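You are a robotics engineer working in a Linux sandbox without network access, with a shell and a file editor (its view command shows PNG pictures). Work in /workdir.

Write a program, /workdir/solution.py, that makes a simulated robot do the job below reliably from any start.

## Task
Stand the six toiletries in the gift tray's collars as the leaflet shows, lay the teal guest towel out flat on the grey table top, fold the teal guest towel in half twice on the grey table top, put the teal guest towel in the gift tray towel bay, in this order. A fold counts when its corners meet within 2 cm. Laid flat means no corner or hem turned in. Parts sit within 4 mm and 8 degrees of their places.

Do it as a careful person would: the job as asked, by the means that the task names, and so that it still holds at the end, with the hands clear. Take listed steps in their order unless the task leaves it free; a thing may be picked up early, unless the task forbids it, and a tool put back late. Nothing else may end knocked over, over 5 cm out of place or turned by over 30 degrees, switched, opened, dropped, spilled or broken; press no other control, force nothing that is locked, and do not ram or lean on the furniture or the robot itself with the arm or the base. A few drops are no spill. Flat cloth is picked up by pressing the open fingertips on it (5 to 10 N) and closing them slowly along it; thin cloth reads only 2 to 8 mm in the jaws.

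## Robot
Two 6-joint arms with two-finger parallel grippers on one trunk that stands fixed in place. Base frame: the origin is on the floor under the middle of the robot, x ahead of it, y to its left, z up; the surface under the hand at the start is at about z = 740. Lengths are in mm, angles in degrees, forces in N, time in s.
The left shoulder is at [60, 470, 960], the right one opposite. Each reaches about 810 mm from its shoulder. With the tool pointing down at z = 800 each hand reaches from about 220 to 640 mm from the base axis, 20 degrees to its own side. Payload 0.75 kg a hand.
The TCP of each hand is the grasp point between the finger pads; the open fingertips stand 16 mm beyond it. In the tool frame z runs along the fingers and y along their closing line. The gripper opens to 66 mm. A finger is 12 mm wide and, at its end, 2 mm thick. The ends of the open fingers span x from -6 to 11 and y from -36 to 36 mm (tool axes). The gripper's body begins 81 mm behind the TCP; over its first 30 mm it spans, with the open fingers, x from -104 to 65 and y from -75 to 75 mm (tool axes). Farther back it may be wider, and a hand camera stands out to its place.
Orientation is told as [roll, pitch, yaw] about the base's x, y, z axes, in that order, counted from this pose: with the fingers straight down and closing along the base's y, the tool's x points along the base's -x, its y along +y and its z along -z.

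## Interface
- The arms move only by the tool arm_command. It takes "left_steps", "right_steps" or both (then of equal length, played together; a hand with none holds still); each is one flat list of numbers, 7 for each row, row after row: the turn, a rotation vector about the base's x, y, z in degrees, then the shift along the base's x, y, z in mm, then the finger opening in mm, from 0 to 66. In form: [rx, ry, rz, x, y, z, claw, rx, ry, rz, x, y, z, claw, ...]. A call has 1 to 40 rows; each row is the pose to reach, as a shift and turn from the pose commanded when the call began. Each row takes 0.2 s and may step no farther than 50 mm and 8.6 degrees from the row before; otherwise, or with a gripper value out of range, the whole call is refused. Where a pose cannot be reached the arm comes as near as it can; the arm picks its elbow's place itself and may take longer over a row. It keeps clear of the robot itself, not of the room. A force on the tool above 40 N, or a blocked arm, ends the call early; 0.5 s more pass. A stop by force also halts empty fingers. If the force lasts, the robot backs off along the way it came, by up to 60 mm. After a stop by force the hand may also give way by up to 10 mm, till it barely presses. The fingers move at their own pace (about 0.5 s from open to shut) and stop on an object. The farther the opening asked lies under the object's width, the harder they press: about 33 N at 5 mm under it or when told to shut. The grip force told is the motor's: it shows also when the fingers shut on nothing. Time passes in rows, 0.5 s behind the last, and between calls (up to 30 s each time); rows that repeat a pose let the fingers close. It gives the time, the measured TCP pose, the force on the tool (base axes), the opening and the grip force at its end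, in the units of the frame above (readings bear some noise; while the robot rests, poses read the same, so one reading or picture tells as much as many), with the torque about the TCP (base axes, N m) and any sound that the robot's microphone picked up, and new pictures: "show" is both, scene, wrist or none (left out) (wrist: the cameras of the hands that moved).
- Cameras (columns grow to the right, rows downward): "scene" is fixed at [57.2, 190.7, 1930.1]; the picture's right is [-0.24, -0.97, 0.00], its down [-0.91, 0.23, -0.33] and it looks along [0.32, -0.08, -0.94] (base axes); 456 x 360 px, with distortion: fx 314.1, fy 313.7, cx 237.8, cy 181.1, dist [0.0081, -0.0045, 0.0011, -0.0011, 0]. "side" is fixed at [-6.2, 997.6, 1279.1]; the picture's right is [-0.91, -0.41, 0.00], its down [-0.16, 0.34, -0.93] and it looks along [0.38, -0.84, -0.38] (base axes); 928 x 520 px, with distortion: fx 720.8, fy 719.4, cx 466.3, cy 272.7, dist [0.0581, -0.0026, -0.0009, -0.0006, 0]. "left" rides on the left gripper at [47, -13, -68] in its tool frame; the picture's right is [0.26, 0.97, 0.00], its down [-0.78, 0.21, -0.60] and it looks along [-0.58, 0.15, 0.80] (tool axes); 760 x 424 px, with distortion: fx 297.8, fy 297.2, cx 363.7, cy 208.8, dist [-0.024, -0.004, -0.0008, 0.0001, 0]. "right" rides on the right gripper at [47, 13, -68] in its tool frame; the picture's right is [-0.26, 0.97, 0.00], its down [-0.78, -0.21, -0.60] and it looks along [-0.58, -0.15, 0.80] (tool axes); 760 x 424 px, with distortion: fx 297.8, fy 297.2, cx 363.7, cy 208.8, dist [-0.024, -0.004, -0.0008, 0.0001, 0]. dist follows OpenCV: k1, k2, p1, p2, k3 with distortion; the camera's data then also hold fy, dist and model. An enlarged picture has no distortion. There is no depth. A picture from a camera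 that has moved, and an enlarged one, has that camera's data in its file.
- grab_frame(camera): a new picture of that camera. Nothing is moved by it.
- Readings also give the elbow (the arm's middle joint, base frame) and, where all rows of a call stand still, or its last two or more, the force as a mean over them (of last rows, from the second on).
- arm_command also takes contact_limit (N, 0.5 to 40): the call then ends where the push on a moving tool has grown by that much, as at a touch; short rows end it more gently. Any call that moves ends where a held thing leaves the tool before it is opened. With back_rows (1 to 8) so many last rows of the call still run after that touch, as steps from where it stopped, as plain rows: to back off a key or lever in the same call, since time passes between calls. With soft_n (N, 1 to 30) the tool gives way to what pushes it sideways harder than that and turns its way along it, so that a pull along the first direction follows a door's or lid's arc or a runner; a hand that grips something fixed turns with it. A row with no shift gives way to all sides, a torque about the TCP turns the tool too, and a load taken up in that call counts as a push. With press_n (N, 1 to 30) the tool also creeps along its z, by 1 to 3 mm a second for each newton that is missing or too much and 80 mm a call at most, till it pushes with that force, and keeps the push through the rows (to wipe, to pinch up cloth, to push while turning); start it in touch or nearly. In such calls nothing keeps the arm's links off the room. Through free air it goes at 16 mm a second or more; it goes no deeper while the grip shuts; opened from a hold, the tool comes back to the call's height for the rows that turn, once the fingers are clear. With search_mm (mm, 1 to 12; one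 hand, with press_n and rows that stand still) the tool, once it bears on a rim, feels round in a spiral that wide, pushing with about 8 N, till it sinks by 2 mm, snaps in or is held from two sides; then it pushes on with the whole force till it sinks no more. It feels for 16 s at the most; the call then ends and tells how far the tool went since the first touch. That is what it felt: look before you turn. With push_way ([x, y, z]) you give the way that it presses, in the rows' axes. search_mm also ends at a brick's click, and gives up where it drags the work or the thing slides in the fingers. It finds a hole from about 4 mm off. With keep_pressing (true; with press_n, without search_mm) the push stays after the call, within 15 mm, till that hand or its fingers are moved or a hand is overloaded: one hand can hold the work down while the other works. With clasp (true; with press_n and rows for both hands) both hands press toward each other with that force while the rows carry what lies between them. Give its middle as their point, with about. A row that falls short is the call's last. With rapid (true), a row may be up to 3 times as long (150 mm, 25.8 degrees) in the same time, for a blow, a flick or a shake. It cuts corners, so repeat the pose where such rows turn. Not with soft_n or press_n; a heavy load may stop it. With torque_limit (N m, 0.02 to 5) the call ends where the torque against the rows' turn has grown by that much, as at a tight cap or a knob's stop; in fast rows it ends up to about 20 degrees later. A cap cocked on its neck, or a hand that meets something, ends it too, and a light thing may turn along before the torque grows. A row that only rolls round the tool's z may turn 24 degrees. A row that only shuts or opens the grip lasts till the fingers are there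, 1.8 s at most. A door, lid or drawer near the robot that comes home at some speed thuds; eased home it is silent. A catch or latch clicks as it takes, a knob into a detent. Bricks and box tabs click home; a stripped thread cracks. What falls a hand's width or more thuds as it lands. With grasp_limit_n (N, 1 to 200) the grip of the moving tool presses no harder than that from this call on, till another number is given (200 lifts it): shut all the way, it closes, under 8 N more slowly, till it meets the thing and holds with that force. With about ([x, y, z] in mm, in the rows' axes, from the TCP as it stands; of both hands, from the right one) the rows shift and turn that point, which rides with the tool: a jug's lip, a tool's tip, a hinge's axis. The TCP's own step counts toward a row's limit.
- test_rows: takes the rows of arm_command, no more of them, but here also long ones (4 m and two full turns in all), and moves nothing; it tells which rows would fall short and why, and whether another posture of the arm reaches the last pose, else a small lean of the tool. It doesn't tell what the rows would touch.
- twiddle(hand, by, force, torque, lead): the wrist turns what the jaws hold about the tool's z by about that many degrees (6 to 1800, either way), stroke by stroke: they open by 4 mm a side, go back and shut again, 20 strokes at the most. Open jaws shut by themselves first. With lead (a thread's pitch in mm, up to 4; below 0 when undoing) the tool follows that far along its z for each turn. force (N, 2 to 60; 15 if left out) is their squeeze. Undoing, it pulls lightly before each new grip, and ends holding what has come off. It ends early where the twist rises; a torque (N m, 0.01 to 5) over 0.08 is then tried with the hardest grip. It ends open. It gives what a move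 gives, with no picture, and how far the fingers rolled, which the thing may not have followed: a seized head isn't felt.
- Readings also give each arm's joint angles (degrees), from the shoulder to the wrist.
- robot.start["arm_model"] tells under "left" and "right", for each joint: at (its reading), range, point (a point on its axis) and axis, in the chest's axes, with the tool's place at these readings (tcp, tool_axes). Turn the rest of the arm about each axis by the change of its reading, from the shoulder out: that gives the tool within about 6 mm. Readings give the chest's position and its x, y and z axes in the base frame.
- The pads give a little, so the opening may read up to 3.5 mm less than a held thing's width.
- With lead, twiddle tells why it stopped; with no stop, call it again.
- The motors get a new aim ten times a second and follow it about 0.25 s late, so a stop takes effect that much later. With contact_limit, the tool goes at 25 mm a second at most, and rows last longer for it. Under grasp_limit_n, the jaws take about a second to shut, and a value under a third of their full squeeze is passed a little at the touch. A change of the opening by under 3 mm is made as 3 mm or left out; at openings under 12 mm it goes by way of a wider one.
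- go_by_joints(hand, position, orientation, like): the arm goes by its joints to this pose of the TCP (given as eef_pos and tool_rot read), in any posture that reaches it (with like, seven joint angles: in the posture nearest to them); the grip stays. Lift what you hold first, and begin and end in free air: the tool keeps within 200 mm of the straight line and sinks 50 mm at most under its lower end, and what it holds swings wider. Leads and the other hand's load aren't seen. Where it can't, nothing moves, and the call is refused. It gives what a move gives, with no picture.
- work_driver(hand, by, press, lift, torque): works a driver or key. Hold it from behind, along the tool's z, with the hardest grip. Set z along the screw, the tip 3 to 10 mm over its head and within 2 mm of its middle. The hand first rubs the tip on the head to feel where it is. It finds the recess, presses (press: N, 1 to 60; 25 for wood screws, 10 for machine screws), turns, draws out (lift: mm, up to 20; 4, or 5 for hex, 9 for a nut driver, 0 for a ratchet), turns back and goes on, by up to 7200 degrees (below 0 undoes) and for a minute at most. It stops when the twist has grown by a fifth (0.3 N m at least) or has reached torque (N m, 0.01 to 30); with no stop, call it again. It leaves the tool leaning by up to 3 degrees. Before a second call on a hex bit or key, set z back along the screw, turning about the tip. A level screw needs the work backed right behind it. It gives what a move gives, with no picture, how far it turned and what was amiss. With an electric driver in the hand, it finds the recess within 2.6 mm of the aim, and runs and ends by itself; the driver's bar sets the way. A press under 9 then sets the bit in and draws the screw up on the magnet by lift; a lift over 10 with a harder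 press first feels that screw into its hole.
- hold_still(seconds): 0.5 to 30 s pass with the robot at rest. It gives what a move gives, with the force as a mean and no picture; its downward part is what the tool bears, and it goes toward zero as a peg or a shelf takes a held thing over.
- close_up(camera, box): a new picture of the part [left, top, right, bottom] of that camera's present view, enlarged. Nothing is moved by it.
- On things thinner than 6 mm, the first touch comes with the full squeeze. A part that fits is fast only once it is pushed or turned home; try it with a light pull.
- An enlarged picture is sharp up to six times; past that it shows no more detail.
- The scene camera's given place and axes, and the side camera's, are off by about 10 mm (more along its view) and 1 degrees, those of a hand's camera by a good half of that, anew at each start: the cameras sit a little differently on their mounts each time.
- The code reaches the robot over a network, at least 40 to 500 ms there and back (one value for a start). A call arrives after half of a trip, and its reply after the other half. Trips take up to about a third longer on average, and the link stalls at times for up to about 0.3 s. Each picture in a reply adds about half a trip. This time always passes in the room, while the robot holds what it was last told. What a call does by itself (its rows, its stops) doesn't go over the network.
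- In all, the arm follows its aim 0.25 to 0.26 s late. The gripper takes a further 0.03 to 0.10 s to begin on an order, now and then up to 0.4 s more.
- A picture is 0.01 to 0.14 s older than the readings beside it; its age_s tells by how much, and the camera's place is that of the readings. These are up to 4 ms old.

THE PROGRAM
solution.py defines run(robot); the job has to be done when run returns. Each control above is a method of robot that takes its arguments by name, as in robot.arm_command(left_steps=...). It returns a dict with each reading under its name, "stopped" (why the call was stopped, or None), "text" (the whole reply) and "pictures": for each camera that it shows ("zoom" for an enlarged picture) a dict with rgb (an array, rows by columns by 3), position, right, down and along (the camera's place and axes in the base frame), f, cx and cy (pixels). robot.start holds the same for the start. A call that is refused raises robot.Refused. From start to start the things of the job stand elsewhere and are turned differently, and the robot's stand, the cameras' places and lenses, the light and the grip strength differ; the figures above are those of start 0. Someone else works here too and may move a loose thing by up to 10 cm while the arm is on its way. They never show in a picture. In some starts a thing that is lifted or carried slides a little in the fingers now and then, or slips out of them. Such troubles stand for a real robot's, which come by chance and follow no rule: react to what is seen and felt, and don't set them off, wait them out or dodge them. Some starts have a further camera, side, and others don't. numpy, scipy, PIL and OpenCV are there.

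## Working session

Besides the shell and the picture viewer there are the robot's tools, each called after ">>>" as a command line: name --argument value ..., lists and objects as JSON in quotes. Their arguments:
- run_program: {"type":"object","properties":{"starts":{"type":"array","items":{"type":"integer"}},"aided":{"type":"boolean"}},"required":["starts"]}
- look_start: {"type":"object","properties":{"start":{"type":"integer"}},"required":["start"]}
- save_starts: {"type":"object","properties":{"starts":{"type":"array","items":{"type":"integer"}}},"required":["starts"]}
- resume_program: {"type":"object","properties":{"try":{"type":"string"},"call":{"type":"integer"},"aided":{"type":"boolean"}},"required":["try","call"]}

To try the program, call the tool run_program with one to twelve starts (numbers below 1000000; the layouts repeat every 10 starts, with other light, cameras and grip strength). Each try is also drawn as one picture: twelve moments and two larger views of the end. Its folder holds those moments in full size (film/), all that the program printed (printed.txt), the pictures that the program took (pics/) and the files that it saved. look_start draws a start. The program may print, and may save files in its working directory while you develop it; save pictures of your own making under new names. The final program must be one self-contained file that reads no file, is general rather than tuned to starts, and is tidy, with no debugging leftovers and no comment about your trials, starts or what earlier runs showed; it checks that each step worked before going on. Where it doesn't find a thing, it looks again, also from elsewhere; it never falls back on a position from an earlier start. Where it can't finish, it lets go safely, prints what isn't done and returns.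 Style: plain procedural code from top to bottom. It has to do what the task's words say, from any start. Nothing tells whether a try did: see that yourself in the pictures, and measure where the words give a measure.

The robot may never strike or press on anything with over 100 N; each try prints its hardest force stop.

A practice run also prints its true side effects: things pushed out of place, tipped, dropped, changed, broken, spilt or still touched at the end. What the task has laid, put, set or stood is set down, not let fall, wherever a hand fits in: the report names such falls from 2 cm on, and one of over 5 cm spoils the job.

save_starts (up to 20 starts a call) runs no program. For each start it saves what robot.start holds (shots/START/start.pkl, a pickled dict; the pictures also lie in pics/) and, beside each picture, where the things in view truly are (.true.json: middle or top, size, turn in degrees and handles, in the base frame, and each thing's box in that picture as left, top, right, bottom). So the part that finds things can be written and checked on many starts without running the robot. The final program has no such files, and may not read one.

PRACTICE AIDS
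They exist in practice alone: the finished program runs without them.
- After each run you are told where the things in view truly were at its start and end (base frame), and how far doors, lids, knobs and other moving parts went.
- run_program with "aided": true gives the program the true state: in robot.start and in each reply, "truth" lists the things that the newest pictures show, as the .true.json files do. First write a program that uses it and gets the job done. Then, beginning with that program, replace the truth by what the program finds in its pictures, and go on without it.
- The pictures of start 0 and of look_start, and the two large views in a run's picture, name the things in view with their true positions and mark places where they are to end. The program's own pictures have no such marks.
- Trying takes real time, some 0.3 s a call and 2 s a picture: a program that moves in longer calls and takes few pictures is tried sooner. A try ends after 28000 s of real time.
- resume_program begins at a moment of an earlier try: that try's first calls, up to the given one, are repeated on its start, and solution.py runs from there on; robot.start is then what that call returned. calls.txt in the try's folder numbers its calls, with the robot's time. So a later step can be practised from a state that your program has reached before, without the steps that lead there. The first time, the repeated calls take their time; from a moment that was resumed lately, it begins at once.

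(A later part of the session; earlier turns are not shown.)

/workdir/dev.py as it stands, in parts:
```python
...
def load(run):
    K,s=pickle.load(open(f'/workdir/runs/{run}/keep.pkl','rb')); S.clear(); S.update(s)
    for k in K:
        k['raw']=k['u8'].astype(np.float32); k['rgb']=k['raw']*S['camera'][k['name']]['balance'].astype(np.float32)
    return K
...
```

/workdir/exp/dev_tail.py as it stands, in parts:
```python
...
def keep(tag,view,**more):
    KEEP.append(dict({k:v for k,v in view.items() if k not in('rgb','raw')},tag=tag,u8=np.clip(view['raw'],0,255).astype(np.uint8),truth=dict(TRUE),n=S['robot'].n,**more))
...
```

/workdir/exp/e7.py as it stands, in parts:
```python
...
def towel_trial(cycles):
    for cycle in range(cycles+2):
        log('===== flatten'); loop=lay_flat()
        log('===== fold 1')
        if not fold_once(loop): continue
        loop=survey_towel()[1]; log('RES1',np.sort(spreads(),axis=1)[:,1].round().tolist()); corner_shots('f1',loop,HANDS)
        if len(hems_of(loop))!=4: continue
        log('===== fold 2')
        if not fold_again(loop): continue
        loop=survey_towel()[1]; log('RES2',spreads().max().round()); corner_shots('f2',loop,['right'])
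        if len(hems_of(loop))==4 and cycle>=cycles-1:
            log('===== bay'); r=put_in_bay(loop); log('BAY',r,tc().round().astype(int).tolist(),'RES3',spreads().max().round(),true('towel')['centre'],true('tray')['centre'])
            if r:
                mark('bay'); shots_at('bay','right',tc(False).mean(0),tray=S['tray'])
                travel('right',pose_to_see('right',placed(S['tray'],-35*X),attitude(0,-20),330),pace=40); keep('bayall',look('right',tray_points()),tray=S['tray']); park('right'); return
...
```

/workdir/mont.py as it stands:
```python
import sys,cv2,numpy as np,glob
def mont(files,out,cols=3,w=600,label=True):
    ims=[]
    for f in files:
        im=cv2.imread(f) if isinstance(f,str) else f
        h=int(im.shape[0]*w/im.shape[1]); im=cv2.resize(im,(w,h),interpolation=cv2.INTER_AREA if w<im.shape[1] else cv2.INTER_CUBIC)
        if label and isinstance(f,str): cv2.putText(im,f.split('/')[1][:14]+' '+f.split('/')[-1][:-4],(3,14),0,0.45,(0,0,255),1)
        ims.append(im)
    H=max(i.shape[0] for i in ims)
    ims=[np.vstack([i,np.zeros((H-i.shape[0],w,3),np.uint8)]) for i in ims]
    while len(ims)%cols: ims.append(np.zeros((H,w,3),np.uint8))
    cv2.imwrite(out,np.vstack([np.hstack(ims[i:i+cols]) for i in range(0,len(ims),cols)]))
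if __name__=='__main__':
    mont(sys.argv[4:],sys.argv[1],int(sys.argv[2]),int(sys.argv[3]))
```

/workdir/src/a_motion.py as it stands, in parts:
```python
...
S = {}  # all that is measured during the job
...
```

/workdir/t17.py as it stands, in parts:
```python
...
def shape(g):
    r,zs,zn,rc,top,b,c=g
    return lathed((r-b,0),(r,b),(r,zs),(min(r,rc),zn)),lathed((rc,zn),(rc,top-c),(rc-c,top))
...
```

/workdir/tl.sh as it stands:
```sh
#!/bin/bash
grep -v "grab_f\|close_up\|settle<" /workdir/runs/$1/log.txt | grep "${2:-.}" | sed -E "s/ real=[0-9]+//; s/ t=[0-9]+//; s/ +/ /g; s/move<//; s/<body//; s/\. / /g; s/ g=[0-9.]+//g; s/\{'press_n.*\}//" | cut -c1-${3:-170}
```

>>> run_program --starts '[0,1,2,3,4,5,6,7,8,9]' --aided true

```text
start 0: the program ran to its end; ended at 1252 s after 813 calls; force stops 0; side effects: none; picture: runs/048_start0/film.png
truly, at the start (base frame, mm): small shower gel bottle middle [404.0, 226.0, 783.0], turned 6.0 degrees; small bath foam bottle middle [337.0, 403.0, 783.0], turned -108.0 degrees; rose soap carton middle [345.0, 283.0, 775.0], turned -160.0 degrees; body butter jar middle [664.0, 196.0, 760.0], turned 5.0 degrees; lip balm stick middle [549.0, 191.0, 773.0], turned -90.0 degrees; bath oil vial middle [565.0, 140.0, 772.0], turned -149.0 degrees; teal guest towel middle [350.0, -66.0, 762.0], its own corners [[333.0, 12.0, 743.0], [299.0, -99.0, 747.0], [292.0, -217.0, 749.0], [383.0, 17.0, 746.0]], 25% lying open; grey table top top [528.0, -100.0, 740.0], turned 90.0 degrees; gift tray towel bay top [328.0, -410.0, 746.0], turned 90.0 degrees; gift tray middle [363.0, -410.0, 755.0], turned -90.0 degrees; gift set leaflet middle [665.0, -140.0, 873.0], turned -96.0 degrees; folded orange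 t-shirt middle [369.0, 1030.0, 791.0], turned -90.0 degrees; folded orange t-shirt middle [370.0, 1025.0, 771.0], turned -89.0 degrees; folded orange t-shirt middle [368.0, 1032.0, 750.0], turned -91.0 degrees
truly, at the end (base frame, mm): small shower gel bottle middle [463.0, -299.0, 789.0], turned -9.0 degrees; small bath foam bottle middle [462.0, -339.0, 789.0], turned -119.0 degrees; rose soap carton middle [461.0, -391.0, 781.0], turned 89.0 degrees; body butter jar middle [460.0, -452.0, 766.0], turned -41.0 degrees; lip balm stick middle [461.0, -496.0, 779.0], turned -120.0 degrees; bath oil vial middle [460.0, -526.0, 778.0], turned 150.0 degrees; teal guest towel middle [268.0, 111.0, 751.0], its own corners [[229.0, -114.0, 764.0], [386.0, 71.0, 743.0], [260.0, 350.0, 746.0], [343.0, 112.0, 750.0]], 43% lying open; grey table top top [528.0, -100.0, 740.0], turned 90.0 degrees; gift tray towel bay top [324.0, -410.0, 746.0], turned 90.0 degrees; gift tray middle [359.0, -410.0, 755.0], turned -90.0 degrees; gift set leaflet middle [665.0, -140.0, 873.0], turned -96.0 degrees
failed

start 1: the program ran to its end; ended at 1529 s after 904 calls; force stops 0; side effects: guest towel on the floor; picture: runs/048_start1/film.png
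truly, at the start (base frame, mm): small shower gel bottle middle [383.0, 390.0, 783.0], turned 75.0 degrees; small bath foam bottle middle [301.0, 250.0, 783.0], turned -65.0 degrees; rose soap carton middle [551.0, 297.0, 775.0], turned 161.0 degrees; body butter jar middle [328.0, 551.0, 760.0], turned -42.0 degrees; lip balm stick middle [395.0, 243.0, 773.0], turned -49.0 degrees; bath oil vial middle [421.0, 338.0, 772.0], turned -77.0 degrees; teal guest towel middle [494.0, 59.0, 763.0], its own corners [[453.0, 135.0, 743.0], [442.0, 30.0, 743.0], [499.0, -85.0, 743.0], [501.0, 133.0, 751.0]], 22% lying open; grey table top top [578.0, 50.0, 740.0], turned 90.0 degrees; gift tray towel bay top [378.0, -260.0, 746.0], turned 90.0 degrees; gift tray middle [413.0, -260.0, 755.0], turned -90.0 degrees
truly, at the end (base frame, mm): small shower gel bottle middle [511.0, -158.0, 789.0], turned 121.0 degrees; small bath foam bottle middle [509.0, -198.0, 789.0], turned 8.0 degrees; rose soap carton middle [508.0, -251.0, 781.0], turned 88.0 degrees; body butter jar middle [506.0, -310.0, 766.0], turned -133.0 degrees; lip balm stick middle [504.0, -354.0, 779.0], turned -51.0 degrees; bath oil vial middle [504.0, -386.0, 778.0], turned -91.0 degrees; teal guest towel middle [197.0, 227.0, 29.0], its own corners [[154.0, 56.0, 49.0], [83.0, 142.0, 51.0], [294.0, 371.0, 3.0], [204.0, 298.0, 5.0]], 34% lying open; grey table top top [578.0, 50.0, 740.0], turned 90.0 degrees; gift tray towel bay top [370.0, -266.0, 746.0], turned 88.0 degrees; gift tray middle [405.0, -267.0, 755.0], turned -92.0 degrees
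failed

start 2: the program ran to its end; ended at 2753 s after 1742 calls; force stops 0; side effects: none; picture: runs/048_start2/film.png
truly, at the start (base frame, mm): small shower gel bottle middle [459.0, 267.0, 783.0], turned -23.0 degrees; small bath foam bottle middle [376.0, 422.0, 783.0], turned -178.0 degrees; rose soap carton middle [388.0, 277.0, 775.0], turned 26.0 degrees; body butter jar middle [587.0, 319.0, 760.0], turned -4.0 degrees; lip balm stick middle [432.0, 26.0, 773.0], turned 161.0 degrees; bath oil vial middle [316.0, 249.0, 772.0], turned -89.0 degrees; teal guest towel middle [466.0, -22.0, 765.0], its own corners [[398.0, 113.0, 743.0], [397.0, -35.0, 744.0], [368.0, -99.0, 743.0], [525.0, 56.0, 766.0]], 25% lying open; grey table top top [528.0, -100.0, 740.0], turned 90.0 degrees; gift tray towel bay top [328.0, -410.0, 746.0], turned 90.0 degrees; gift tray middle [363.0, -410.0, 755.0], turned -90.0 degrees
truly, at the end (base frame, mm): small shower gel bottle middle [462.0, -298.0, 789.0], turned -42.0 degrees; small bath foam bottle middle [461.0, -339.0, 789.0], turned 152.0 degrees; rose soap carton middle [461.0, -391.0, 781.0], turned -90.0 degrees; body butter jar middle [462.0, -451.0, 766.0], turned -20.0 degrees; lip balm stick middle [461.0, -494.0, 779.0], turned -170.0 degrees; bath oil vial middle [462.0, -527.0, 778.0], turned -118.0 degrees; teal guest towel middle [365.0, 124.0, 743.0], its own corners [[520.0, 296.0, 743.0], [222.0, 304.0, 743.0], [218.0, -53.0, 743.0], [507.0, -58.0, 745.0]], 99% lying open; grey table top top [528.0, -100.0, 740.0], turned 90.0 degrees; gift tray towel bay top [325.0, -410.0, 746.0], turned 90.0 degrees; gift set leaflet middle [743.0, -199.0, 873.0], turned -93.0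 degrees; bath bead box middle [798.0, 500.0, 777.0], turned -97.0 degrees; gift tray middle [360.0, -410.0, 755.0], turned -90.0 degrees
failed

start 3: the program ran to its end; ended at 2764 s after 1503 calls; force stops 0; side effects: none; picture: runs/048_start3/film.png
truly, at the start (base frame, mm): small shower gel bottle middle [376.0, 194.0, 783.0], turned -1.0 degrees; small bath foam bottle middle [289.0, 106.0, 783.0], turned 83.0 degrees; rose soap carton middle [463.0, 451.0, 775.0], turned -19.0 degrees; body butter jar middle [371.0, 474.0, 760.0], turned -73.0 degrees; lip balm stick middle [327.0, 321.0, 773.0], turned -27.0 degrees; bath oil vial middle [456.0, 303.0, 772.0], turned -76.0 degrees; teal guest towel middle [413.0, 78.0, 764.0], its own corners [[409.0, 170.0, 743.0], [353.0, 70.0, 743.0], [336.0, -48.0, 745.0], [441.0, 131.0, 785.0]], 23% lying open; grey table top top [528.0, 0.0, 740.0], turned 90.0 degrees; gift tray towel bay top [328.0, -310.0, 746.0], turned 90.0 degrees; gift tray middle [363.0, -310.0, 755.0], turned -90.0 degrees
truly, at the end (base frame, mm): small shower gel bottle middle [465.0, -197.0, 789.0], turned 58.0 degrees; small bath foam bottle middle [466.0, -237.0, 789.0], turned 98.0 degrees; rose soap carton middle [467.0, -289.0, 781.0], turned -90.0 degrees; body butter jar middle [466.0, -350.0, 766.0], turned -104.0 degrees; lip balm stick middle [467.0, -392.0, 779.0], turned -29.0 degrees; bath oil vial middle [467.0, -424.0, 778.0], turned -64.0 degrees; teal guest towel middle [368.0, 127.0, 743.0], its own corners [[222.0, 301.0, 743.0], [516.0, 301.0, 748.0], [516.0, -45.0, 750.0], [229.0, -55.0, 743.0]], 100% lying open; grey table top top [528.0, 0.0, 740.0], turned 90.0 degrees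; gift tray towel bay top [329.0, -309.0, 746.0], turned 90.0 degrees; gift set leaflet middle [766.0, -139.0, 873.0], turned -87.0 degrees; gift tray middle [364.0, -309.0, 755.0], turned -90.0 degrees; bath bead box middle [798.0, 600.0, 777.0], turned -97.0 degrees

start 4: the program ran to its end; ended at 1346 s after 824 calls; force stops 3, the hardest at 40 N; side effects: guest towel is still touched; picture: runs/048_start4/film.png
truly, at the start (base frame, mm): small shower gel bottle middle [235.0, 135.0, 783.0], turned 0.0 degrees; small bath foam bottle middle [358.0, 194.0, 783.0], turned -62.0 degrees; rose soap carton middle [485.0, 322.0, 775.0], turned -39.0 degrees; body butter jar middle [384.0, 310.0, 760.0], turned 85.0 degrees; lip balm stick middle [307.0, 203.0, 773.0], turned -31.0 degrees; bath oil vial middle [424.0, 175.0, 772.0], turned 145.0 degrees; teal guest towel middle [437.0, -62.0, 763.0], its own corners [[453.0, 15.0, 743.0], [384.0, -62.0, 743.0], [354.0, -191.0, 746.0], [492.0, 0.0, 776.0]], 23% lying open; grey table top top [528.0, -100.0, 740.0], turned 90.0 degrees; gift tray towel bay top [328.0, -410.0, 746.0], turned 90.0 degrees; gift set leaflet middle [630.0, -201.0, 873.0], turned -92.0 degrees; gift tray middle [363.0, -410.0, 755.0], turned -90.0 degrees
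truly, at the end (base frame, mm): small shower gel bottle middle [467.0, -297.0, 789.0], turned -6.0 degrees; small bath foam bottle middle [467.0, -336.0, 789.0], turned -81.0 degrees; rose soap carton middle [467.0, -390.0, 781.0], turned -90.0 degrees; body butter jar middle [468.0, -449.0, 766.0], turned 47.0 degrees; lip balm stick middle [468.0, -492.0, 779.0], turned -16.0 degrees; bath oil vial middle [468.0, -524.0, 778.0], turned 133.0 degrees; teal guest towel middle [239.0, 209.0, 751.0], its own corners [[170.0, 3.0, 746.0], [306.0, 143.0, 743.0], [217.0, 414.0, 743.0], [374.0, 247.0, 743.0]], 42% lying open; grey table top top [528.0, -100.0, 740.0], turned 90.0 degrees; gift tray towel bay top [330.0, -409.0, 746.0], turned 90.0 degrees
failed

start 5: the program ran to its end; ended at 1508 s after 927 calls; force stops 0; side effects: none; picture: runs/048_start5/film.png
truly, at the start (base frame, mm): small shower gel bottle middle [331.0, 207.0, 783.0], turned -180.0 degrees; small bath foam bottle middle [604.0, 280.0, 783.0], turned 174.0 degrees; rose soap carton middle [248.0, 127.0, 775.0], turned -129.0 degrees; body butter jar middle [405.0, 505.0, 760.0], turned 37.0 degrees; lip balm stick middle [470.0, 314.0, 773.0], turned -5.0 degrees; bath oil vial middle [387.0, 397.0, 772.0], turned -114.0 degrees; teal guest towel middle [426.0, 37.0, 763.0], its own corners [[430.0, 118.0, 743.0], [364.0, 31.0, 743.0], [350.0, -80.0, 743.0], [460.0, 94.0, 767.0]], 24% lying open; grey table top top [528.0, 0.0, 740.0], turned 90.0 degrees; gift tray towel bay top [328.0, -310.0, 746.0], turned 90.0 degrees; gift tray middle [363.0, -310.0, 755.0], turned -90.0 degrees; gift set leaflet middle [632.0, -94.0, 873.0], turned -86.0 degrees
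truly, at the end (base frame, mm): small shower gel bottle middle [471.0, -197.0, 789.0], turned -165.0 degrees; small bath foam bottle middle [470.0, -237.0, 789.0], turned 159.0 degrees; rose soap carton middle [468.0, -291.0, 781.0], turned -91.0 degrees; body butter jar middle [469.0, -351.0, 766.0], turned 8.0 degrees; lip balm stick middle [468.0, -394.0, 779.0], turned -50.0 degrees; bath oil vial middle [468.0, -425.0, 778.0], turned -132.0 degrees; teal guest towel middle [322.0, -311.0, 761.0], its own corners [[247.0, -391.0, 758.0], [244.0, -384.0, 763.0], [243.0, -377.0, 749.0], [248.0, -394.0, 750.0]], 26% lying open; grey table top top [528.0, 0.0, 740.0], turned 90.0 degrees; gift tray towel bay top [332.0, -308.0, 746.0], turned 89.0 degrees; gift tray middle [367.0, -309.0, 755.0], turned -91.0 degrees

start 6: the program ran to its end; ended at 1485 s after 919 calls; force stops 1, the hardest at 40 N; side effects: none; picture: runs/048_start6/film.png
truly, at the start (base frame, mm): small shower gel bottle middle [350.0, 229.0, 783.0], turned -61.0 degrees; small bath foam bottle middle [420.0, 474.0, 783.0], turned -28.0 degrees; rose soap carton middle [550.0, 139.0, 775.0], turned -123.0 degrees; body butter jar middle [353.0, 147.0, 760.0], turned 10.0 degrees; lip balm stick middle [657.0, 324.0, 773.0], turned -133.0 degrees; bath oil vial middle [437.0, 264.0, 772.0], turned 11.0 degrees; teal guest towel middle [467.0, 1.0, 763.0], its own corners [[428.0, 80.0, 743.0], [416.0, -29.0, 743.0], [480.0, -146.0, 744.0], [485.0, 84.0, 751.0]], 22% lying open; grey table top top [628.0, 0.0, 740.0], turned 90.0 degrees; gift tray towel bay top [428.0, -310.0, 746.0], turned 90.0 degrees; gift tray middle [463.0, -310.0, 755.0], turned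 -90.0 degrees
truly, at the end (base frame, mm): small shower gel bottle middle [567.0, -196.0, 789.0], turned -47.0 degrees; small bath foam bottle middle [568.0, -236.0, 789.0], turned -58.0 degrees; rose soap carton middle [568.0, -289.0, 781.0], turned -89.0 degrees; body butter jar middle [567.0, -349.0, 766.0], turned 43.0 degrees; lip balm stick middle [568.0, -392.0, 779.0], turned -148.0 degrees; bath oil vial middle [569.0, -423.0, 778.0], turned 11.0 degrees; teal guest towel middle [359.0, 26.0, 753.0], its own corners [[291.0, -52.0, 743.0], [277.0, -57.0, 753.0], [274.0, -42.0, 754.0], [283.0, -40.0, 764.0]], 26% lying open; grey table top top [628.0, 0.0, 740.0], turned 90.0 degrees; gift tray towel bay top [431.0, -309.0, 746.0], turned 90.0 degrees

start 7: the program ran to its end; ended at 1666 s after 887 calls; force stops 0; side effects: none; picture: runs/048_start7/film.png
truly, at the start (base frame, mm): small shower gel bottle middle [601.0, 364.0, 783.0], turned 160.0 degrees; small bath foam bottle middle [347.0, 56.0, 783.0], turned -140.0 degrees; rose soap carton middle [392.0, 288.0, 775.0], turned -168.0 degrees; body butter jar middle [484.0, 290.0, 760.0], turned -180.0 degrees; lip balm stick middle [403.0, 89.0, 773.0], turned -122.0 degrees; bath oil vial middle [569.0, 123.0, 772.0], turned -107.0 degrees; teal guest towel middle [491.0, 12.0, 763.0], its own corners [[491.0, 92.0, 743.0], [435.0, 4.0, 743.0], [422.0, -125.0, 748.0], [542.0, 89.0, 748.0]], 23% lying open; grey table top top [578.0, -50.0, 740.0], turned 90.0 degrees; gift tray towel bay top [378.0, -360.0, 746.0], turned 90.0 degrees; gift tray middle [413.0, -360.0, 755.0], turned -90.0 degrees; gift set leaflet middle [747.0, -27.0, 873.0], turned -77.0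 degrees
truly, at the end (base frame, mm): small shower gel bottle middle [514.0, -250.0, 789.0], turned 172.0 degrees; small bath foam bottle middle [514.0, -291.0, 789.0], turned -111.0 degrees; rose soap carton middle [513.0, -345.0, 781.0], turned 90.0 degrees; body butter jar middle [513.0, -404.0, 766.0], turned -180.0 degrees; lip balm stick middle [513.0, -448.0, 779.0], turned -92.0 degrees; bath oil vial middle [513.0, -478.0, 778.0], turned -110.0 degrees; teal guest towel middle [410.0, 83.0, 747.0], its own corners [[579.0, -19.0, 743.0], [525.0, 265.0, 743.0], [377.0, 172.0, 760.0], [231.0, -35.0, 748.0]], 70% lying open; grey table top top [578.0, -50.0, 740.0], turned 90.0 degrees; gift tray towel bay top [376.0, -363.0, 746.0], turned 90.0 degrees; gift set leaflet middle [747.0, -27.0, 873.0], turned -77.0 degrees; gift tray middle [411.0, -363.0, 755.0], turned -90.0 degrees
failed

start 8: the program ran to its end; ended at 1750 s after 1025 calls; force stops 0; side effects: none; picture: runs/048_start8/film.png
truly, at the start (base frame, mm): small shower gel bottle middle [365.0, 186.0, 783.0], turned 171.0 degrees; small bath foam bottle middle [486.0, 189.0, 783.0], turned 138.0 degrees; rose soap carton middle [456.0, 260.0, 775.0], turned -11.0 degrees; body butter jar middle [483.0, 16.0, 760.0], turned 115.0 degrees; lip balm stick middle [462.0, 317.0, 773.0], turned 52.0 degrees; bath oil vial middle [294.0, 125.0, 772.0], turned 94.0 degrees; teal guest towel middle [362.0, -147.0, 764.0], its own corners [[359.0, -67.0, 743.0], [306.0, -154.0, 743.0], [308.0, -286.0, 743.0], [415.0, -75.0, 753.0]], 23% lying open; grey table top top [528.0, -150.0, 740.0], turned 90.0 degrees; gift tray towel bay top [328.0, -460.0, 746.0],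 turned 90.0 degrees; gift tray middle [363.0, -460.0, 755.0], turned -90.0 degrees; gift set leaflet middle [708.0, -93.0, 873.0], turned -81.0 degrees
truly, at the end (base frame, mm): small shower gel bottle middle [469.0, -348.0, 789.0], turned -173.0 degrees; small bath foam bottle middle [469.0, -387.0, 789.0], turned 170.0 degrees; rose soap carton middle [469.0, -441.0, 781.0], turned -90.0 degrees; body butter jar middle [470.0, -500.0, 766.0], turned 161.0 degrees; lip balm stick middle [469.0, -544.0, 779.0], turned 7.0 degrees; bath oil vial middle [471.0, -576.0, 778.0], turned 109.0 degrees; teal guest towel middle [348.0, 261.0, 753.0], its own corners [[266.0, 110.0, 744.0], [368.0, 141.0, 743.0], [257.0, 366.0, 750.0], [311.0, 278.0, 743.0]], 40% lying open; grey table top top [528.0, -150.0, 740.0], turned 90.0 degrees; gift tray towel bay top [332.0, -461.0, 746.0], turned 90.0 degrees; gift set leaflet middle [708.0, -93.0, 873.0], turned -81.0 degrees
failed

start 9: the program ran to its end; ended at 1485 s after 878 calls; force stops 5, the hardest at 40 N; side effects: none; picture: runs/048_start9/film.png
truly, at the start (base frame, mm): small shower gel bottle middle [323.0, 174.0, 783.0], turned -100.0 degrees; small bath foam bottle middle [418.0, 210.0, 783.0], turned 65.0 degrees; rose soap carton middle [560.0, 125.0, 775.0], turned 84.0 degrees; body butter jar middle [418.0, 56.0, 760.0], turned 114.0 degrees; lip balm stick middle [387.0, -16.0, 773.0], turned 167.0 degrees; bath oil vial middle [488.0, 65.0, 772.0], turned 117.0 degrees; teal guest towel middle [510.0, -163.0, 763.0], its own corners [[491.0, -81.0, 743.0], [454.0, -178.0, 743.0], [457.0, -306.0, 749.0], [539.0, -93.0, 750.0]], 23% lying open; grey table top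 top [578.0, -150.0, 740.0], turned 90.0 degrees; gift tray towel bay top [378.0, -460.0, 746.0], turned 90.0 degrees; gift tray middle [413.0, -460.0, 755.0], turned -90.0 degrees
truly, at the end (base frame, mm): small shower gel bottle middle [513.0, -349.0, 789.0], turned -85.0 degrees; small bath foam bottle middle [514.0, -389.0, 789.0], turned 33.0 degrees; rose soap carton middle [513.0, -443.0, 781.0], turned 90.0 degrees; body butter jar middle [513.0, -503.0, 766.0], turned 174.0 degrees; lip balm stick middle [512.0, -545.0, 779.0], turned -164.0 degrees; bath oil vial middle [514.0, -576.0, 778.0], turned 161.0 degrees; teal guest towel middle [398.0, 131.0, 743.0], its own corners [[239.0, -20.0, 743.0], [217.0, 274.0, 744.0], [570.0, 281.0, 743.0], [571.0, -16.0, 743.0]], 98% lying open; grey table top top [578.0, -150.0, 740.0], turned 90.0 degrees; gift tray towel bay top [376.0, -461.0, 746.0], turned 90.0 degrees; gift set leaflet middle [804.0, -147.0, 873.0], turned -87.0 degrees
failed
```

```bash
cd /workdir; for s in 0 1 2 3 4 5 6 7 8 9; do echo "--- $s"; grep -h "^SHOW\|===== f\|===== bay\|^RES\|^BAY\|Error\|GiveUp:" runs/048_start$s/log.txt | sed -E "s/SHOW.*open ([0-9.]+).*/\1/; s/===== flatten/|L/; s/===== fold /F/; s/===== //" | tr '\n' ' ' | cut -c1-900; echo; done
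```

```text
--- 0
|L 0.25 0.25 0.25 0.25 0.25 0.25 0.25 0.44 0.4 0.28 0.28 0.3 0.84 0.87 0.44 0.51 0.95 0.95 0.97 0.96 0.96 0.46 0.42 0.42     log('|L'); loop=lay_flat() <run_path>.GiveUp: the towel does not come to lie flat 

--- 1
|L 0.22 0.49 0.4 0.4 0.37 0.53 0.52 0.29 0.43 0.57 1.0 0.93 0.45 0.38 0.38 0.52 0.35 0.37 0.41 0.45 0.3 0.28     log('|L'); loop=lay_flat() <run_path>.GiveUp: the towel is nowhere to be seen 

--- 2
|L 0.26 0.26 0.26 0.26 0.26 0.26 0.26 0.36 0.37 0.36 0.36 0.6 1.0 F1 0.52 RES1 [20.0, 20.0, 10.0, 10.0] |L 0.52 0.49 0.5 0.51 0.49 0.53 0.58 0.55 0.43 0.55 0.56 0.57 0.99 0.98 0.96 1.0 F1 0.51 RES1 [7.0, 7.0, 24.0, 24.0] F2 0.26 RES2 24.0 |L 0.26 0.26 0.38 0.38 0.42 0.38 0.56 0.54 0.58 0.34 0.5 0.58 0.59 0.83 0.4 0.4 0.4 0.41 0.4 0.43 0.68 0.48 0.48 0.98     log('|L'); loop=lay_flat() <run_path>.GiveUp: the towel does not come to lie flat 

--- 3
|L 0.23 0.37 0.38 0.39 0.39 0.4 0.4 0.5 0.48 0.73 0.75 0.44 0.44 0.44 0.4 0.38 0.54 0.97 1.0 F1 0.51 RES1 [9.0, 9.0, 19.0, 19.0] F2 0.27 RES2 19.0 |L 0.27 0.26 0.27 0.26 0.49 0.66 1.0 F1 0.52 RES1 [1.0, 1.0, 8.0, 8.0] F2 0.27 RES2 18.0 |L 0.27 0.26 0.25 0.28 0.48 0.45 0.93 0.57 0.57 0.57 0.99 F1 0.5 RES1 [8.0, 8.0, 21.0, 21.0] |L 0.5 0.5 0.51 0.49 0.31 0.35 0.35 0.51 0.51 0.89 0.89 1.0 F1 

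--- 4
|L 0.23 0.23 0.23 0.23 0.23 0.23 0.23 0.28 0.36 0.64 0.83 0.83 0.83 0.36 0.35 0.37 0.86 0.43 0.47 0.74 0.65 0.48 0.42 0.42     log('|L'); loop=lay_flat() <run_path>.GiveUp: the towel does not come to lie flat 

--- 5
|L 0.24 0.24 0.24 0.24 0.24 0.24 0.24 0.28 0.69 0.53 0.43 0.41 0.41 0.41 0.43 0.56 1.0 F1 0.53 RES1 [22.0, 22.0, 32.0, 32.0] |L 0.53 0.53 0.59 0.63 0.63 0.86 0.99 F1 0.51 RES1 [13.0, 13.0, 8.0, 8.0] F2 0.26 RES2 13.0 bay BAY True [[247, -391, 758], [244, -384, 763], [243, -377, 749], [248, -394, 750]] RES3 18.0 [322.0, -311.0, 761.0] [367.0, -309.0, 755.0] 

--- 6
|L 0.22 0.46 0.55 0.89 0.9 0.75 0.77 0.56 0.88 0.8 0.8 0.99 0.97 0.79 0.53 0.49 0.93 0.76 0.97 0.88 0.9 0.93 1.0 F1 |L 1.0 F1 |L 1.0 F1 |L 1.0 F1 0.51 RES1 [11.0, 11.0, 11.0, 11.0] F2 0.26 RES2 20.0 

--- 7
|L 0.23 0.23 0.23 0.23 0.23 0.23 0.23 0.28 0.6 0.6 0.6 0.35 0.47 0.37 0.46 0.37 0.5 0.7 0.73 0.55 0.57 0.4 0.54 0.69     log('|L'); loop=lay_flat() <run_path>.GiveUp: the towel does not come to lie flat 

--- 8
|L 0.23 0.23 0.23 0.23 0.23 0.23 0.23 0.33 0.53 0.99 F1 0.5 RES1 [24.0, 24.0, 16.0, 16.0] |L 0.5 0.54 0.6 0.61 0.55 0.4 0.4 0.4 0.41 0.4 0.4 0.41 0.4 0.4 0.4 0.4 0.4 0.85 1.0 F1 0.6 RES1 [203.0, 203.0, 16.0, 16.0] |L 0.6 0.67 0.67 0.67 0.67 0.67 0.67 0.67 0.67 0.67 0.67 0.67 0.67 0.67 0.4 0.4 0.4 0.4 0.4 0.4 0.4 0.4 0.4 0.4     log('|L'); loop=lay_flat() <run_path>.GiveUp: the towel does not come to lie flat 

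--- 9
|L 0.23 0.28 0.41 0.34 0.41 0.72 0.45 0.45 0.42 0.36 0.3 0.3 0.31 0.32 0.32 0.33 0.35 0.36 0.38 0.38 0.53 0.53 0.89 1.0     log('|L'); loop=lay_flat() <run_path>.GiveUp: the towel does not come to lie flat 
```

```bash
cd /workdir && cat > sv2.py <<'E'
import sys; exec(open('dev.py').read())
# sv2.py COLS WIDTH run:from:to,...   maps only, repeats skipped
ims=[]
for spec in sys.argv[3].split(','):
    run,a,b=(spec.split(':')+['0','99'])[:3] if ':' in spec else (spec,0,99)
    K,s=pickle.load(open(f'runs/{run}/keep.pkl','rb')); S.update(s); M=[k for k in K if 'map' in k]
    for j,k in list(enumerate(M))[int(a):int(b)]:
        if j+1<len(M) and np.abs(M[j+1]['C']-k['C']).max()<4 and 'hold' not in k: continue
        m=np.where(k['map'][0].any(2,keepdims=True),k['map'][0],k['map'][-1])
        im=np.ascontiguousarray(m[::-1,::-1,::-1]); px=lambda p:(int(im.shape[1]-1-(p[1]+330)/1.5),int(im.shape[0]-1-(p[0]-130)/1.5))
        im=np.clip(im*1.35,0,255).astype(np.uint8)
        for p in k['loop'][::2]: cv2.circle(im,px(p),0,(0,255,255),-1)
        for i,c in enumerate(k['C']): cv2.circle(im,px(c),3,(0,0,255),-1); cv2.putText(im,str(i),(px(c)[0]+4,px(c)[1]+5),0,.7,(0,0,255),2)
        for p,c in zip(k.get('hold',[]),k.get('who','LR')): cv2.putText(im,c,(px(p)[0]-8,px(p)[1]+8),0,.8,(255,255,255),2)
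        cv2.putText(im,f"{run[-1]}:{j} #{k['n']}",(5,24),0,.8,(0,255,255),2); ims.append(im)
mont(ims,'v/a.png',int(sys.argv[1]),int(sys.argv[2]))
E
python3 sv2.py 7 270 048_start0,048_start4
```

```text
(no output)
```

View /workdir/v/a.png

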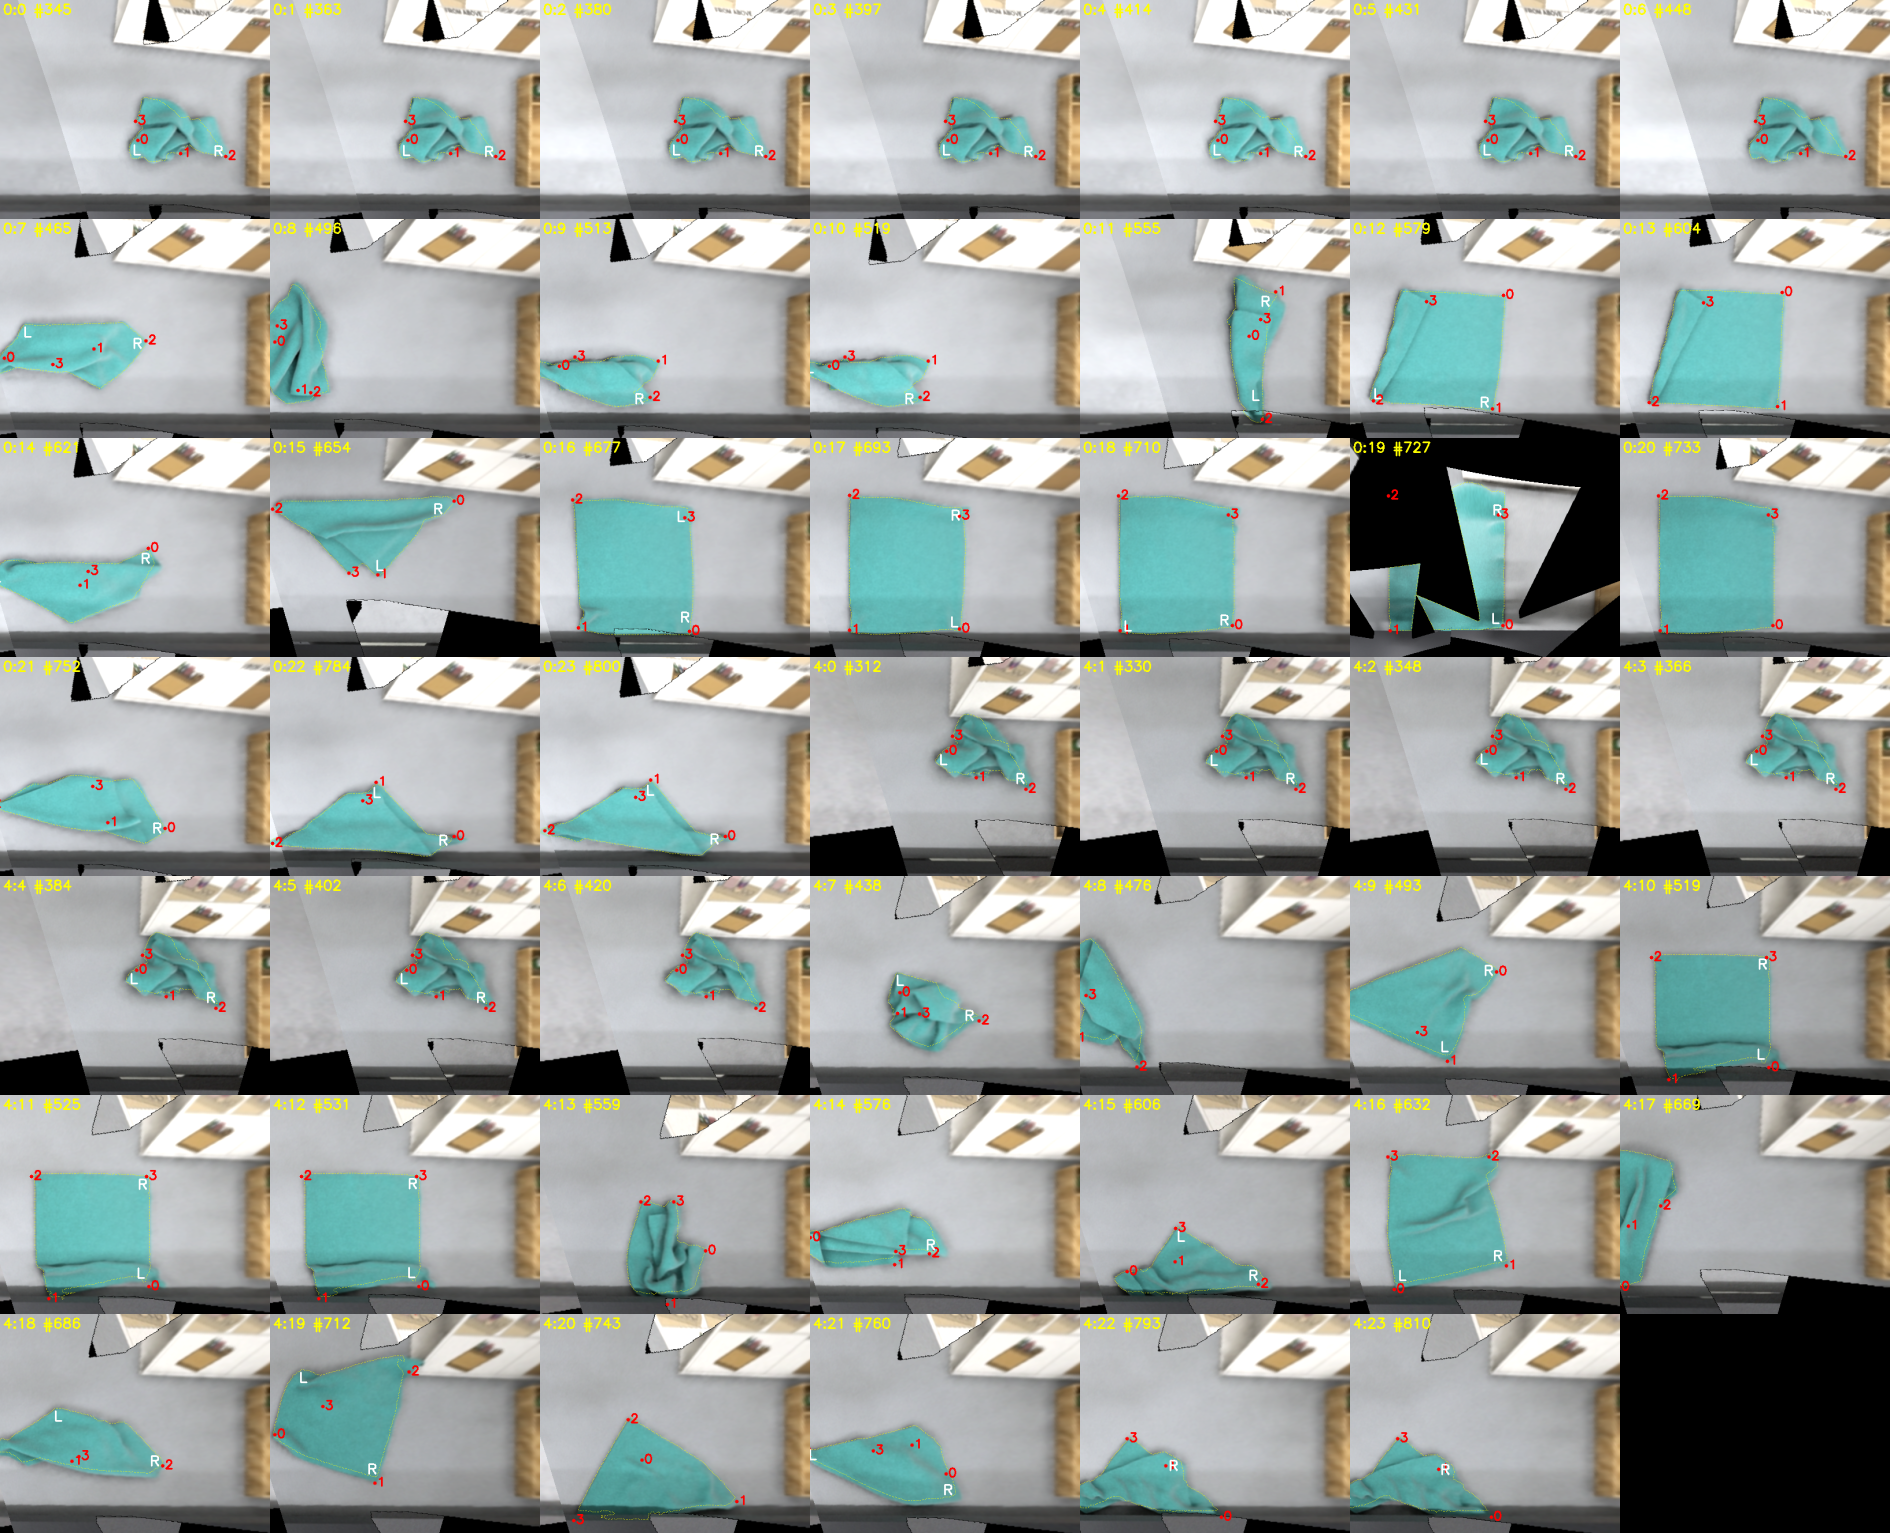

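```bash
cd /workdir && awk '/===== flatten/{f=1} f' runs/048_start0/log.txt | grep -v "grab_f\|close_up\|settle<\|MARK" | sed -E "s/ real=[0-9]+//; s/ t=[0-9]+//; s/ +/ /g; s/move<//; s/<towel_trial//; s/<lay_flat//; s/together<//; s/<pinch_//; s/\. / /g; s/\{'press_n.*\}//; s/\.[0-9]//g" | cut -c1-210 | sed -n '1,22p;118,160p'
```

```text
===== flatten
#343 stand_off<survey_towel<survey_ l n=14 [ 292 215 1141] F=[-6 5 -6] o=66 g=0 r n=14 [ 294 -362 1152] F=[-5 -2 -7] o=66 g=0 
SHOW [[333, 12, 743], [299, -99, 747], [292, -217, 749], [383, 17, 746]] open 05 top 799 hems [(155, 15)]
 hold [[(array([307., 13.]), -31, 0), (array([ 304., -198.]), -107, 0)], 370]
#346 pinch l n=32 [288 60 989] F=[-5 11 -3] o=66 g=0 r n=32 [ 303 -218 997] F=[-0 -1 2] o=66 g=0 ['right hand out of reach, approached as far as the arm can: row 23 (row 23: joint 6 at its end (1 is at the shou
 sight left [292 29 740 ] -> [292 37 740 ] true [333 12 743.]
 sight right [ 292 -216 740 ] -> [ 284 -226 740 ] true [ 292 -217 749.]
#349 pinch l n=15 [291 56 979] F=[ 2 -0 2] o=40 g=0 r n=15 [ 301 -216 991] F=[ 1 -0 3] o=40 g=0 ['right hand out of reach, approached as far as the arm can: row 1 (row 1: joint 6 at its end (1 is at the shoulde
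#352 pinch l n=40 [286 62 940] F=[ 1 -0 4] o=40 g=0 r n=40 [ 299 -213 983 ] F=[2 0 3] o=40 g=0 ['right hand out of reach, approached as far as the arm can: row 1 (row 1: joint 6 at its end (1 is at the shoulder
#353 pinch l n=1 [286 62 935] F=[0 0 4] o=40 g=0 r n=1 [ 298 -212 977] F=[ 0 -0 3] o=40 g=0 
#354 press<pinch l n=5 [286 61 920 ] F=[ 1 -0 4] o=40 g=0 r n=5 [ 297 -211 962] F=[1 0 4] o=40 g=0  
 sight left [292 37 740 ] -> None true [333 12 743.]
 sight right [ 284 -226 740 ] -> None true [ 292 -217 749.]
#357 press<pinch l n=10 [286 61 885] F=[ 0 -0 4] o=4 g=0 r n=10 [ 295 -210 934] F=[2 1 3] o=4 g=0  ['right hand out of reach, approached as far as the arm can: row 8 (row 8: joint 6 at its end (1 is at the shou
#358 set_claws<pinch l n=2 [286 61 884] F=[ 0 -1 4 ] o=0 g=26 r n=2 [ 295 -210 933] F=[2 1 2] o=0 g=25 
#359 release<release_ l n=4 [285 61 887] F=[ 3 -5 0] o=42 g=0 r n=4 [ 294 -211 934] F=[-0 -2 -5] o=41 g=0 
#360 release<release_ l n=5 [285 61 948] F=[-0 -0 -5] o=42 g=0 r n=5 [ 293 -209 1002] F=[-1 -0 -5] o=41 g=0 
 bites None [42, 41]
#361 stand_off<survey_towel<survey_ l n=24 [ 288 216 1157 ] F=[-1 -1 -4] o=66 g=0 r n=24 [ 291 -359 1154] F=[-1 0 -6] o=65 g=0 
SHOW [[333, 12, 743], [299, -99, 747], [292, -217, 749], [383, 17, 746]] open 05 top 799 hems [(153, 15)]
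 hold [[(array([307., 14.]), -32, 0), (array([ 304., -198.]), -106, 0)], 370]
#364 pinch l n=32 [288 62 990] F=[-5 10 -3] o=66 g=0 r n=32 [ 302 -219 997] F=[ 0 -0 3] o=65 g=0 ['right hand out of reach, approached as far as the arm can: row 23 (row 23: joint 6 at its end (1 is at the shou
 hold [[(array([403., 296.]), 31, 0), (array([373., 12.]), 95, 15)], 370]
#466 pinch l n=24 [377 288 815] F=[0 0 3] o=66 g=0 r n=24 [371 -15 811] F=[0 1 3] o=65 g=0 
 sight left [422 307 740 ] -> [426 311 740 ] true [336 358 756.]
 sight right [375 -9 740 ] -> [373 -10 740 ] true [382 -9 743.]
#469 pinch l n=4 [407 299 761] F=[-7 1 3] o=40 g=0 r n=4 [371 11 762] F=[-6 -8 2] o=39 g=0 
#470 pinch l n=3 [409 299 746] F=[-7 1 5] o=40 g=0 r n=3 [371 11 745] F=[ -9 -11 3 ] o=39 g=0 
#471 press<pinch l n=5 [411 298 743] F=[-6 2 10] o=39 g=0 r n=5 [374 15 743] F=[-5 -5 9] o=39 g=0  
 sight left [426 311 740 ] -> [425 307 740 ] true [337 360 756.]
 sight right [373 -10 740 ] -> [375 -9 740 ] true [386 -5 743.]
#474 press<pinch l n=10 [416 298 743] F=[ 0 0 10] o=4 g=33 r n=10 [375 20 743] F=[-2 -4 10 ] o=5 g=4  
#475 set_claws<pinch l n=2 [416 298 743] F=[-1 -0 10] o=4 g=33 r n=2 [375 20 743] F=[-2 -5 9] o=5 g=3 
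 bites [37, 45] [4, 5]
#476 spread_out l n=5 [411 300 844] F=[-0 1 -5] o=3 g=32 r n=5 [369 14 829] F=[ 0 -0 -5] o=5 g=3 
#477 sweep<spread_out l n=13 [ 333 256 1151] F=[-6 6 -8] o=3 g=32 r n=13 [ 333 9 1154] F=[11 17 11 ] o=5 g=3 
#478 apart<stretch<stretch_<spread_out l n=1 [ 334 260 1149] F=[ 7 -6 8 ] o=3 g=33 r n=1 [ 327 1 1154] F=[ 8 16 11] o=5 g=4 
#479 apart<stretch<stretch_<spread_out l n=1 [ 334 271 1150] F=[ 8 -6 7] o=3 g=33 r n=1 [ 327 -8 1154] F=[ 8 15 10] o=5 g=3 
#480 apart<stretch<stretch_<spread_out l n=1 [ 334 280 1150] F=[ 7 -7 7 ] o=3 g=33 r n=1 [ 326 -17 1155] F=[ 7 14 9] o=5 g=3 
#481 apart<stretch<stretch_<spread_out l n=1 [ 333 289 1150] F=[ 7 -8 6] o=3 g=33 r n=1 [ 324 -26 1155] F=[ 7 15 8] o=5 g=3 
#482 apart<stretch<stretch_<spread_out l n=1 [ 332 295 1151] F=[ 7 -10 6] o=3 g=33 r n=1 [ 321 -32 1155] F=[ 6 18 8] o=5 g=3 
#483 apart<stretch<stretch_<spread_out l n=1 [ 336 311 1151 ] F=[ 5 -1 5] o=3 g=33 r n=1 [ 327 -49 1157] F=[3 5 4] o=0 g=26 stopped in row 1 (right hand): the held thing left the tool; the commanded pose is now
#484 apart<stretch<stretch_<spread_out l n=1 [ 336 312 1149] F=[-1 1 -3] o=3 g=33 r n=1 [ 327 -52 1155] F=[ -6 -10 -8] o=0 g=25 stopped in row 1 (right hand): the held thing left the tool; the commanded pose is
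#485 apart<stretch<stretch_<spread_out l n=1 [ 334 304 1149] F=[-5 4 -7] o=3 g=32 r n=1 [ 328 -43 1156] F=[ -6 -10 -8] o=0 g=25 
 taut 349 [[344, 325, 961], [375, 255, 816], [384, 198, 860], [338, 333, 1020]]
#487 sweep<spread_out l n=15 [ 202 303 1088] F=[ 5 -3 3 ] o=3 g=33 r n=15 [ 200 -41 1082] F=[ 4 15 7] o=0 g=25 
#488 sweep<spread_out l n=18 [507 304 746] F=[-10 1 5] o=3 g=33 r n=18 [505 -52 748] F=[1 2 3] o=0 g=25 
#489 release<release_ l n=4 [508 304 747] F=[ 3 -1 -4] o=42 g=0 r n=4 [503 -53 747] F=[-1 -1 -3] o=41 g=0 
#490 release<release_ l n=5 [507 306 814] F=[ 0 0 -5] o=42 g=0 r n=5 [507 -49 814 ] F=[-0 -0 -4] o=41 g=0 
#491 stand_off<survey_towel<survey_ l n=25 [ 302 417 1160] F=[-0 -2 -4] o=66 g=0 r n=25 [ 304 -153 1164] F=[ 1 0 -5] o=65 g=0 
#494 stand_off<survey_towel<survey_ l n=2 [ 294 450 1150] F=[5 0 5] o=66 g=0 r n=2 [ 293 -129 1149] F=[1 0 4] o=65 g=0 
SHOW [[379, 357, 743], [252, 297, 743], [246, 264, 743], [420, 351, 744]] open 0 top 786 hems []
 hold None
#497 travel<park r n=15 [ 293 -491 1043] F=[2 0 3] o=65 g=0 
#498 pinch l n=21 [478 301 810] F=[ 2 -0 3] o=66 g=0 
 sight left [528 308 740 ] -> [534 308 740 ] true [420 351 744.]
#500 pinch l n=4 [511 303 761] F=[-9 2 2] o=40 g=0 
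#501 pinch l n=3 [509 305 744] F=[-3 0 3] o=40 g=0 
#502 press<pinch l n=5 [510 305 742] F=[-8 2 12] o=39 g=0  
 sight left [534 308 740 ] -> [530 308 740 ] true [420 351 744.]
#504 press<pinch l n=10 [512 304 742] F=[-6 1 10] o=7 g=18  
#505 set_claws<pinch l n=2 [512 304 742] F=[-6 0 10] o=7 g=17 
 bites [40] [7]
#506 sweep<draw_out l n=24 [ 438 308 1169] F=[ 2 0 -4 ] o=5 g=12 
#507 sweep<draw_out l n=18 [ 324 -21 1131 ] F=[ 3 -4 5] o=4 g=32 
```

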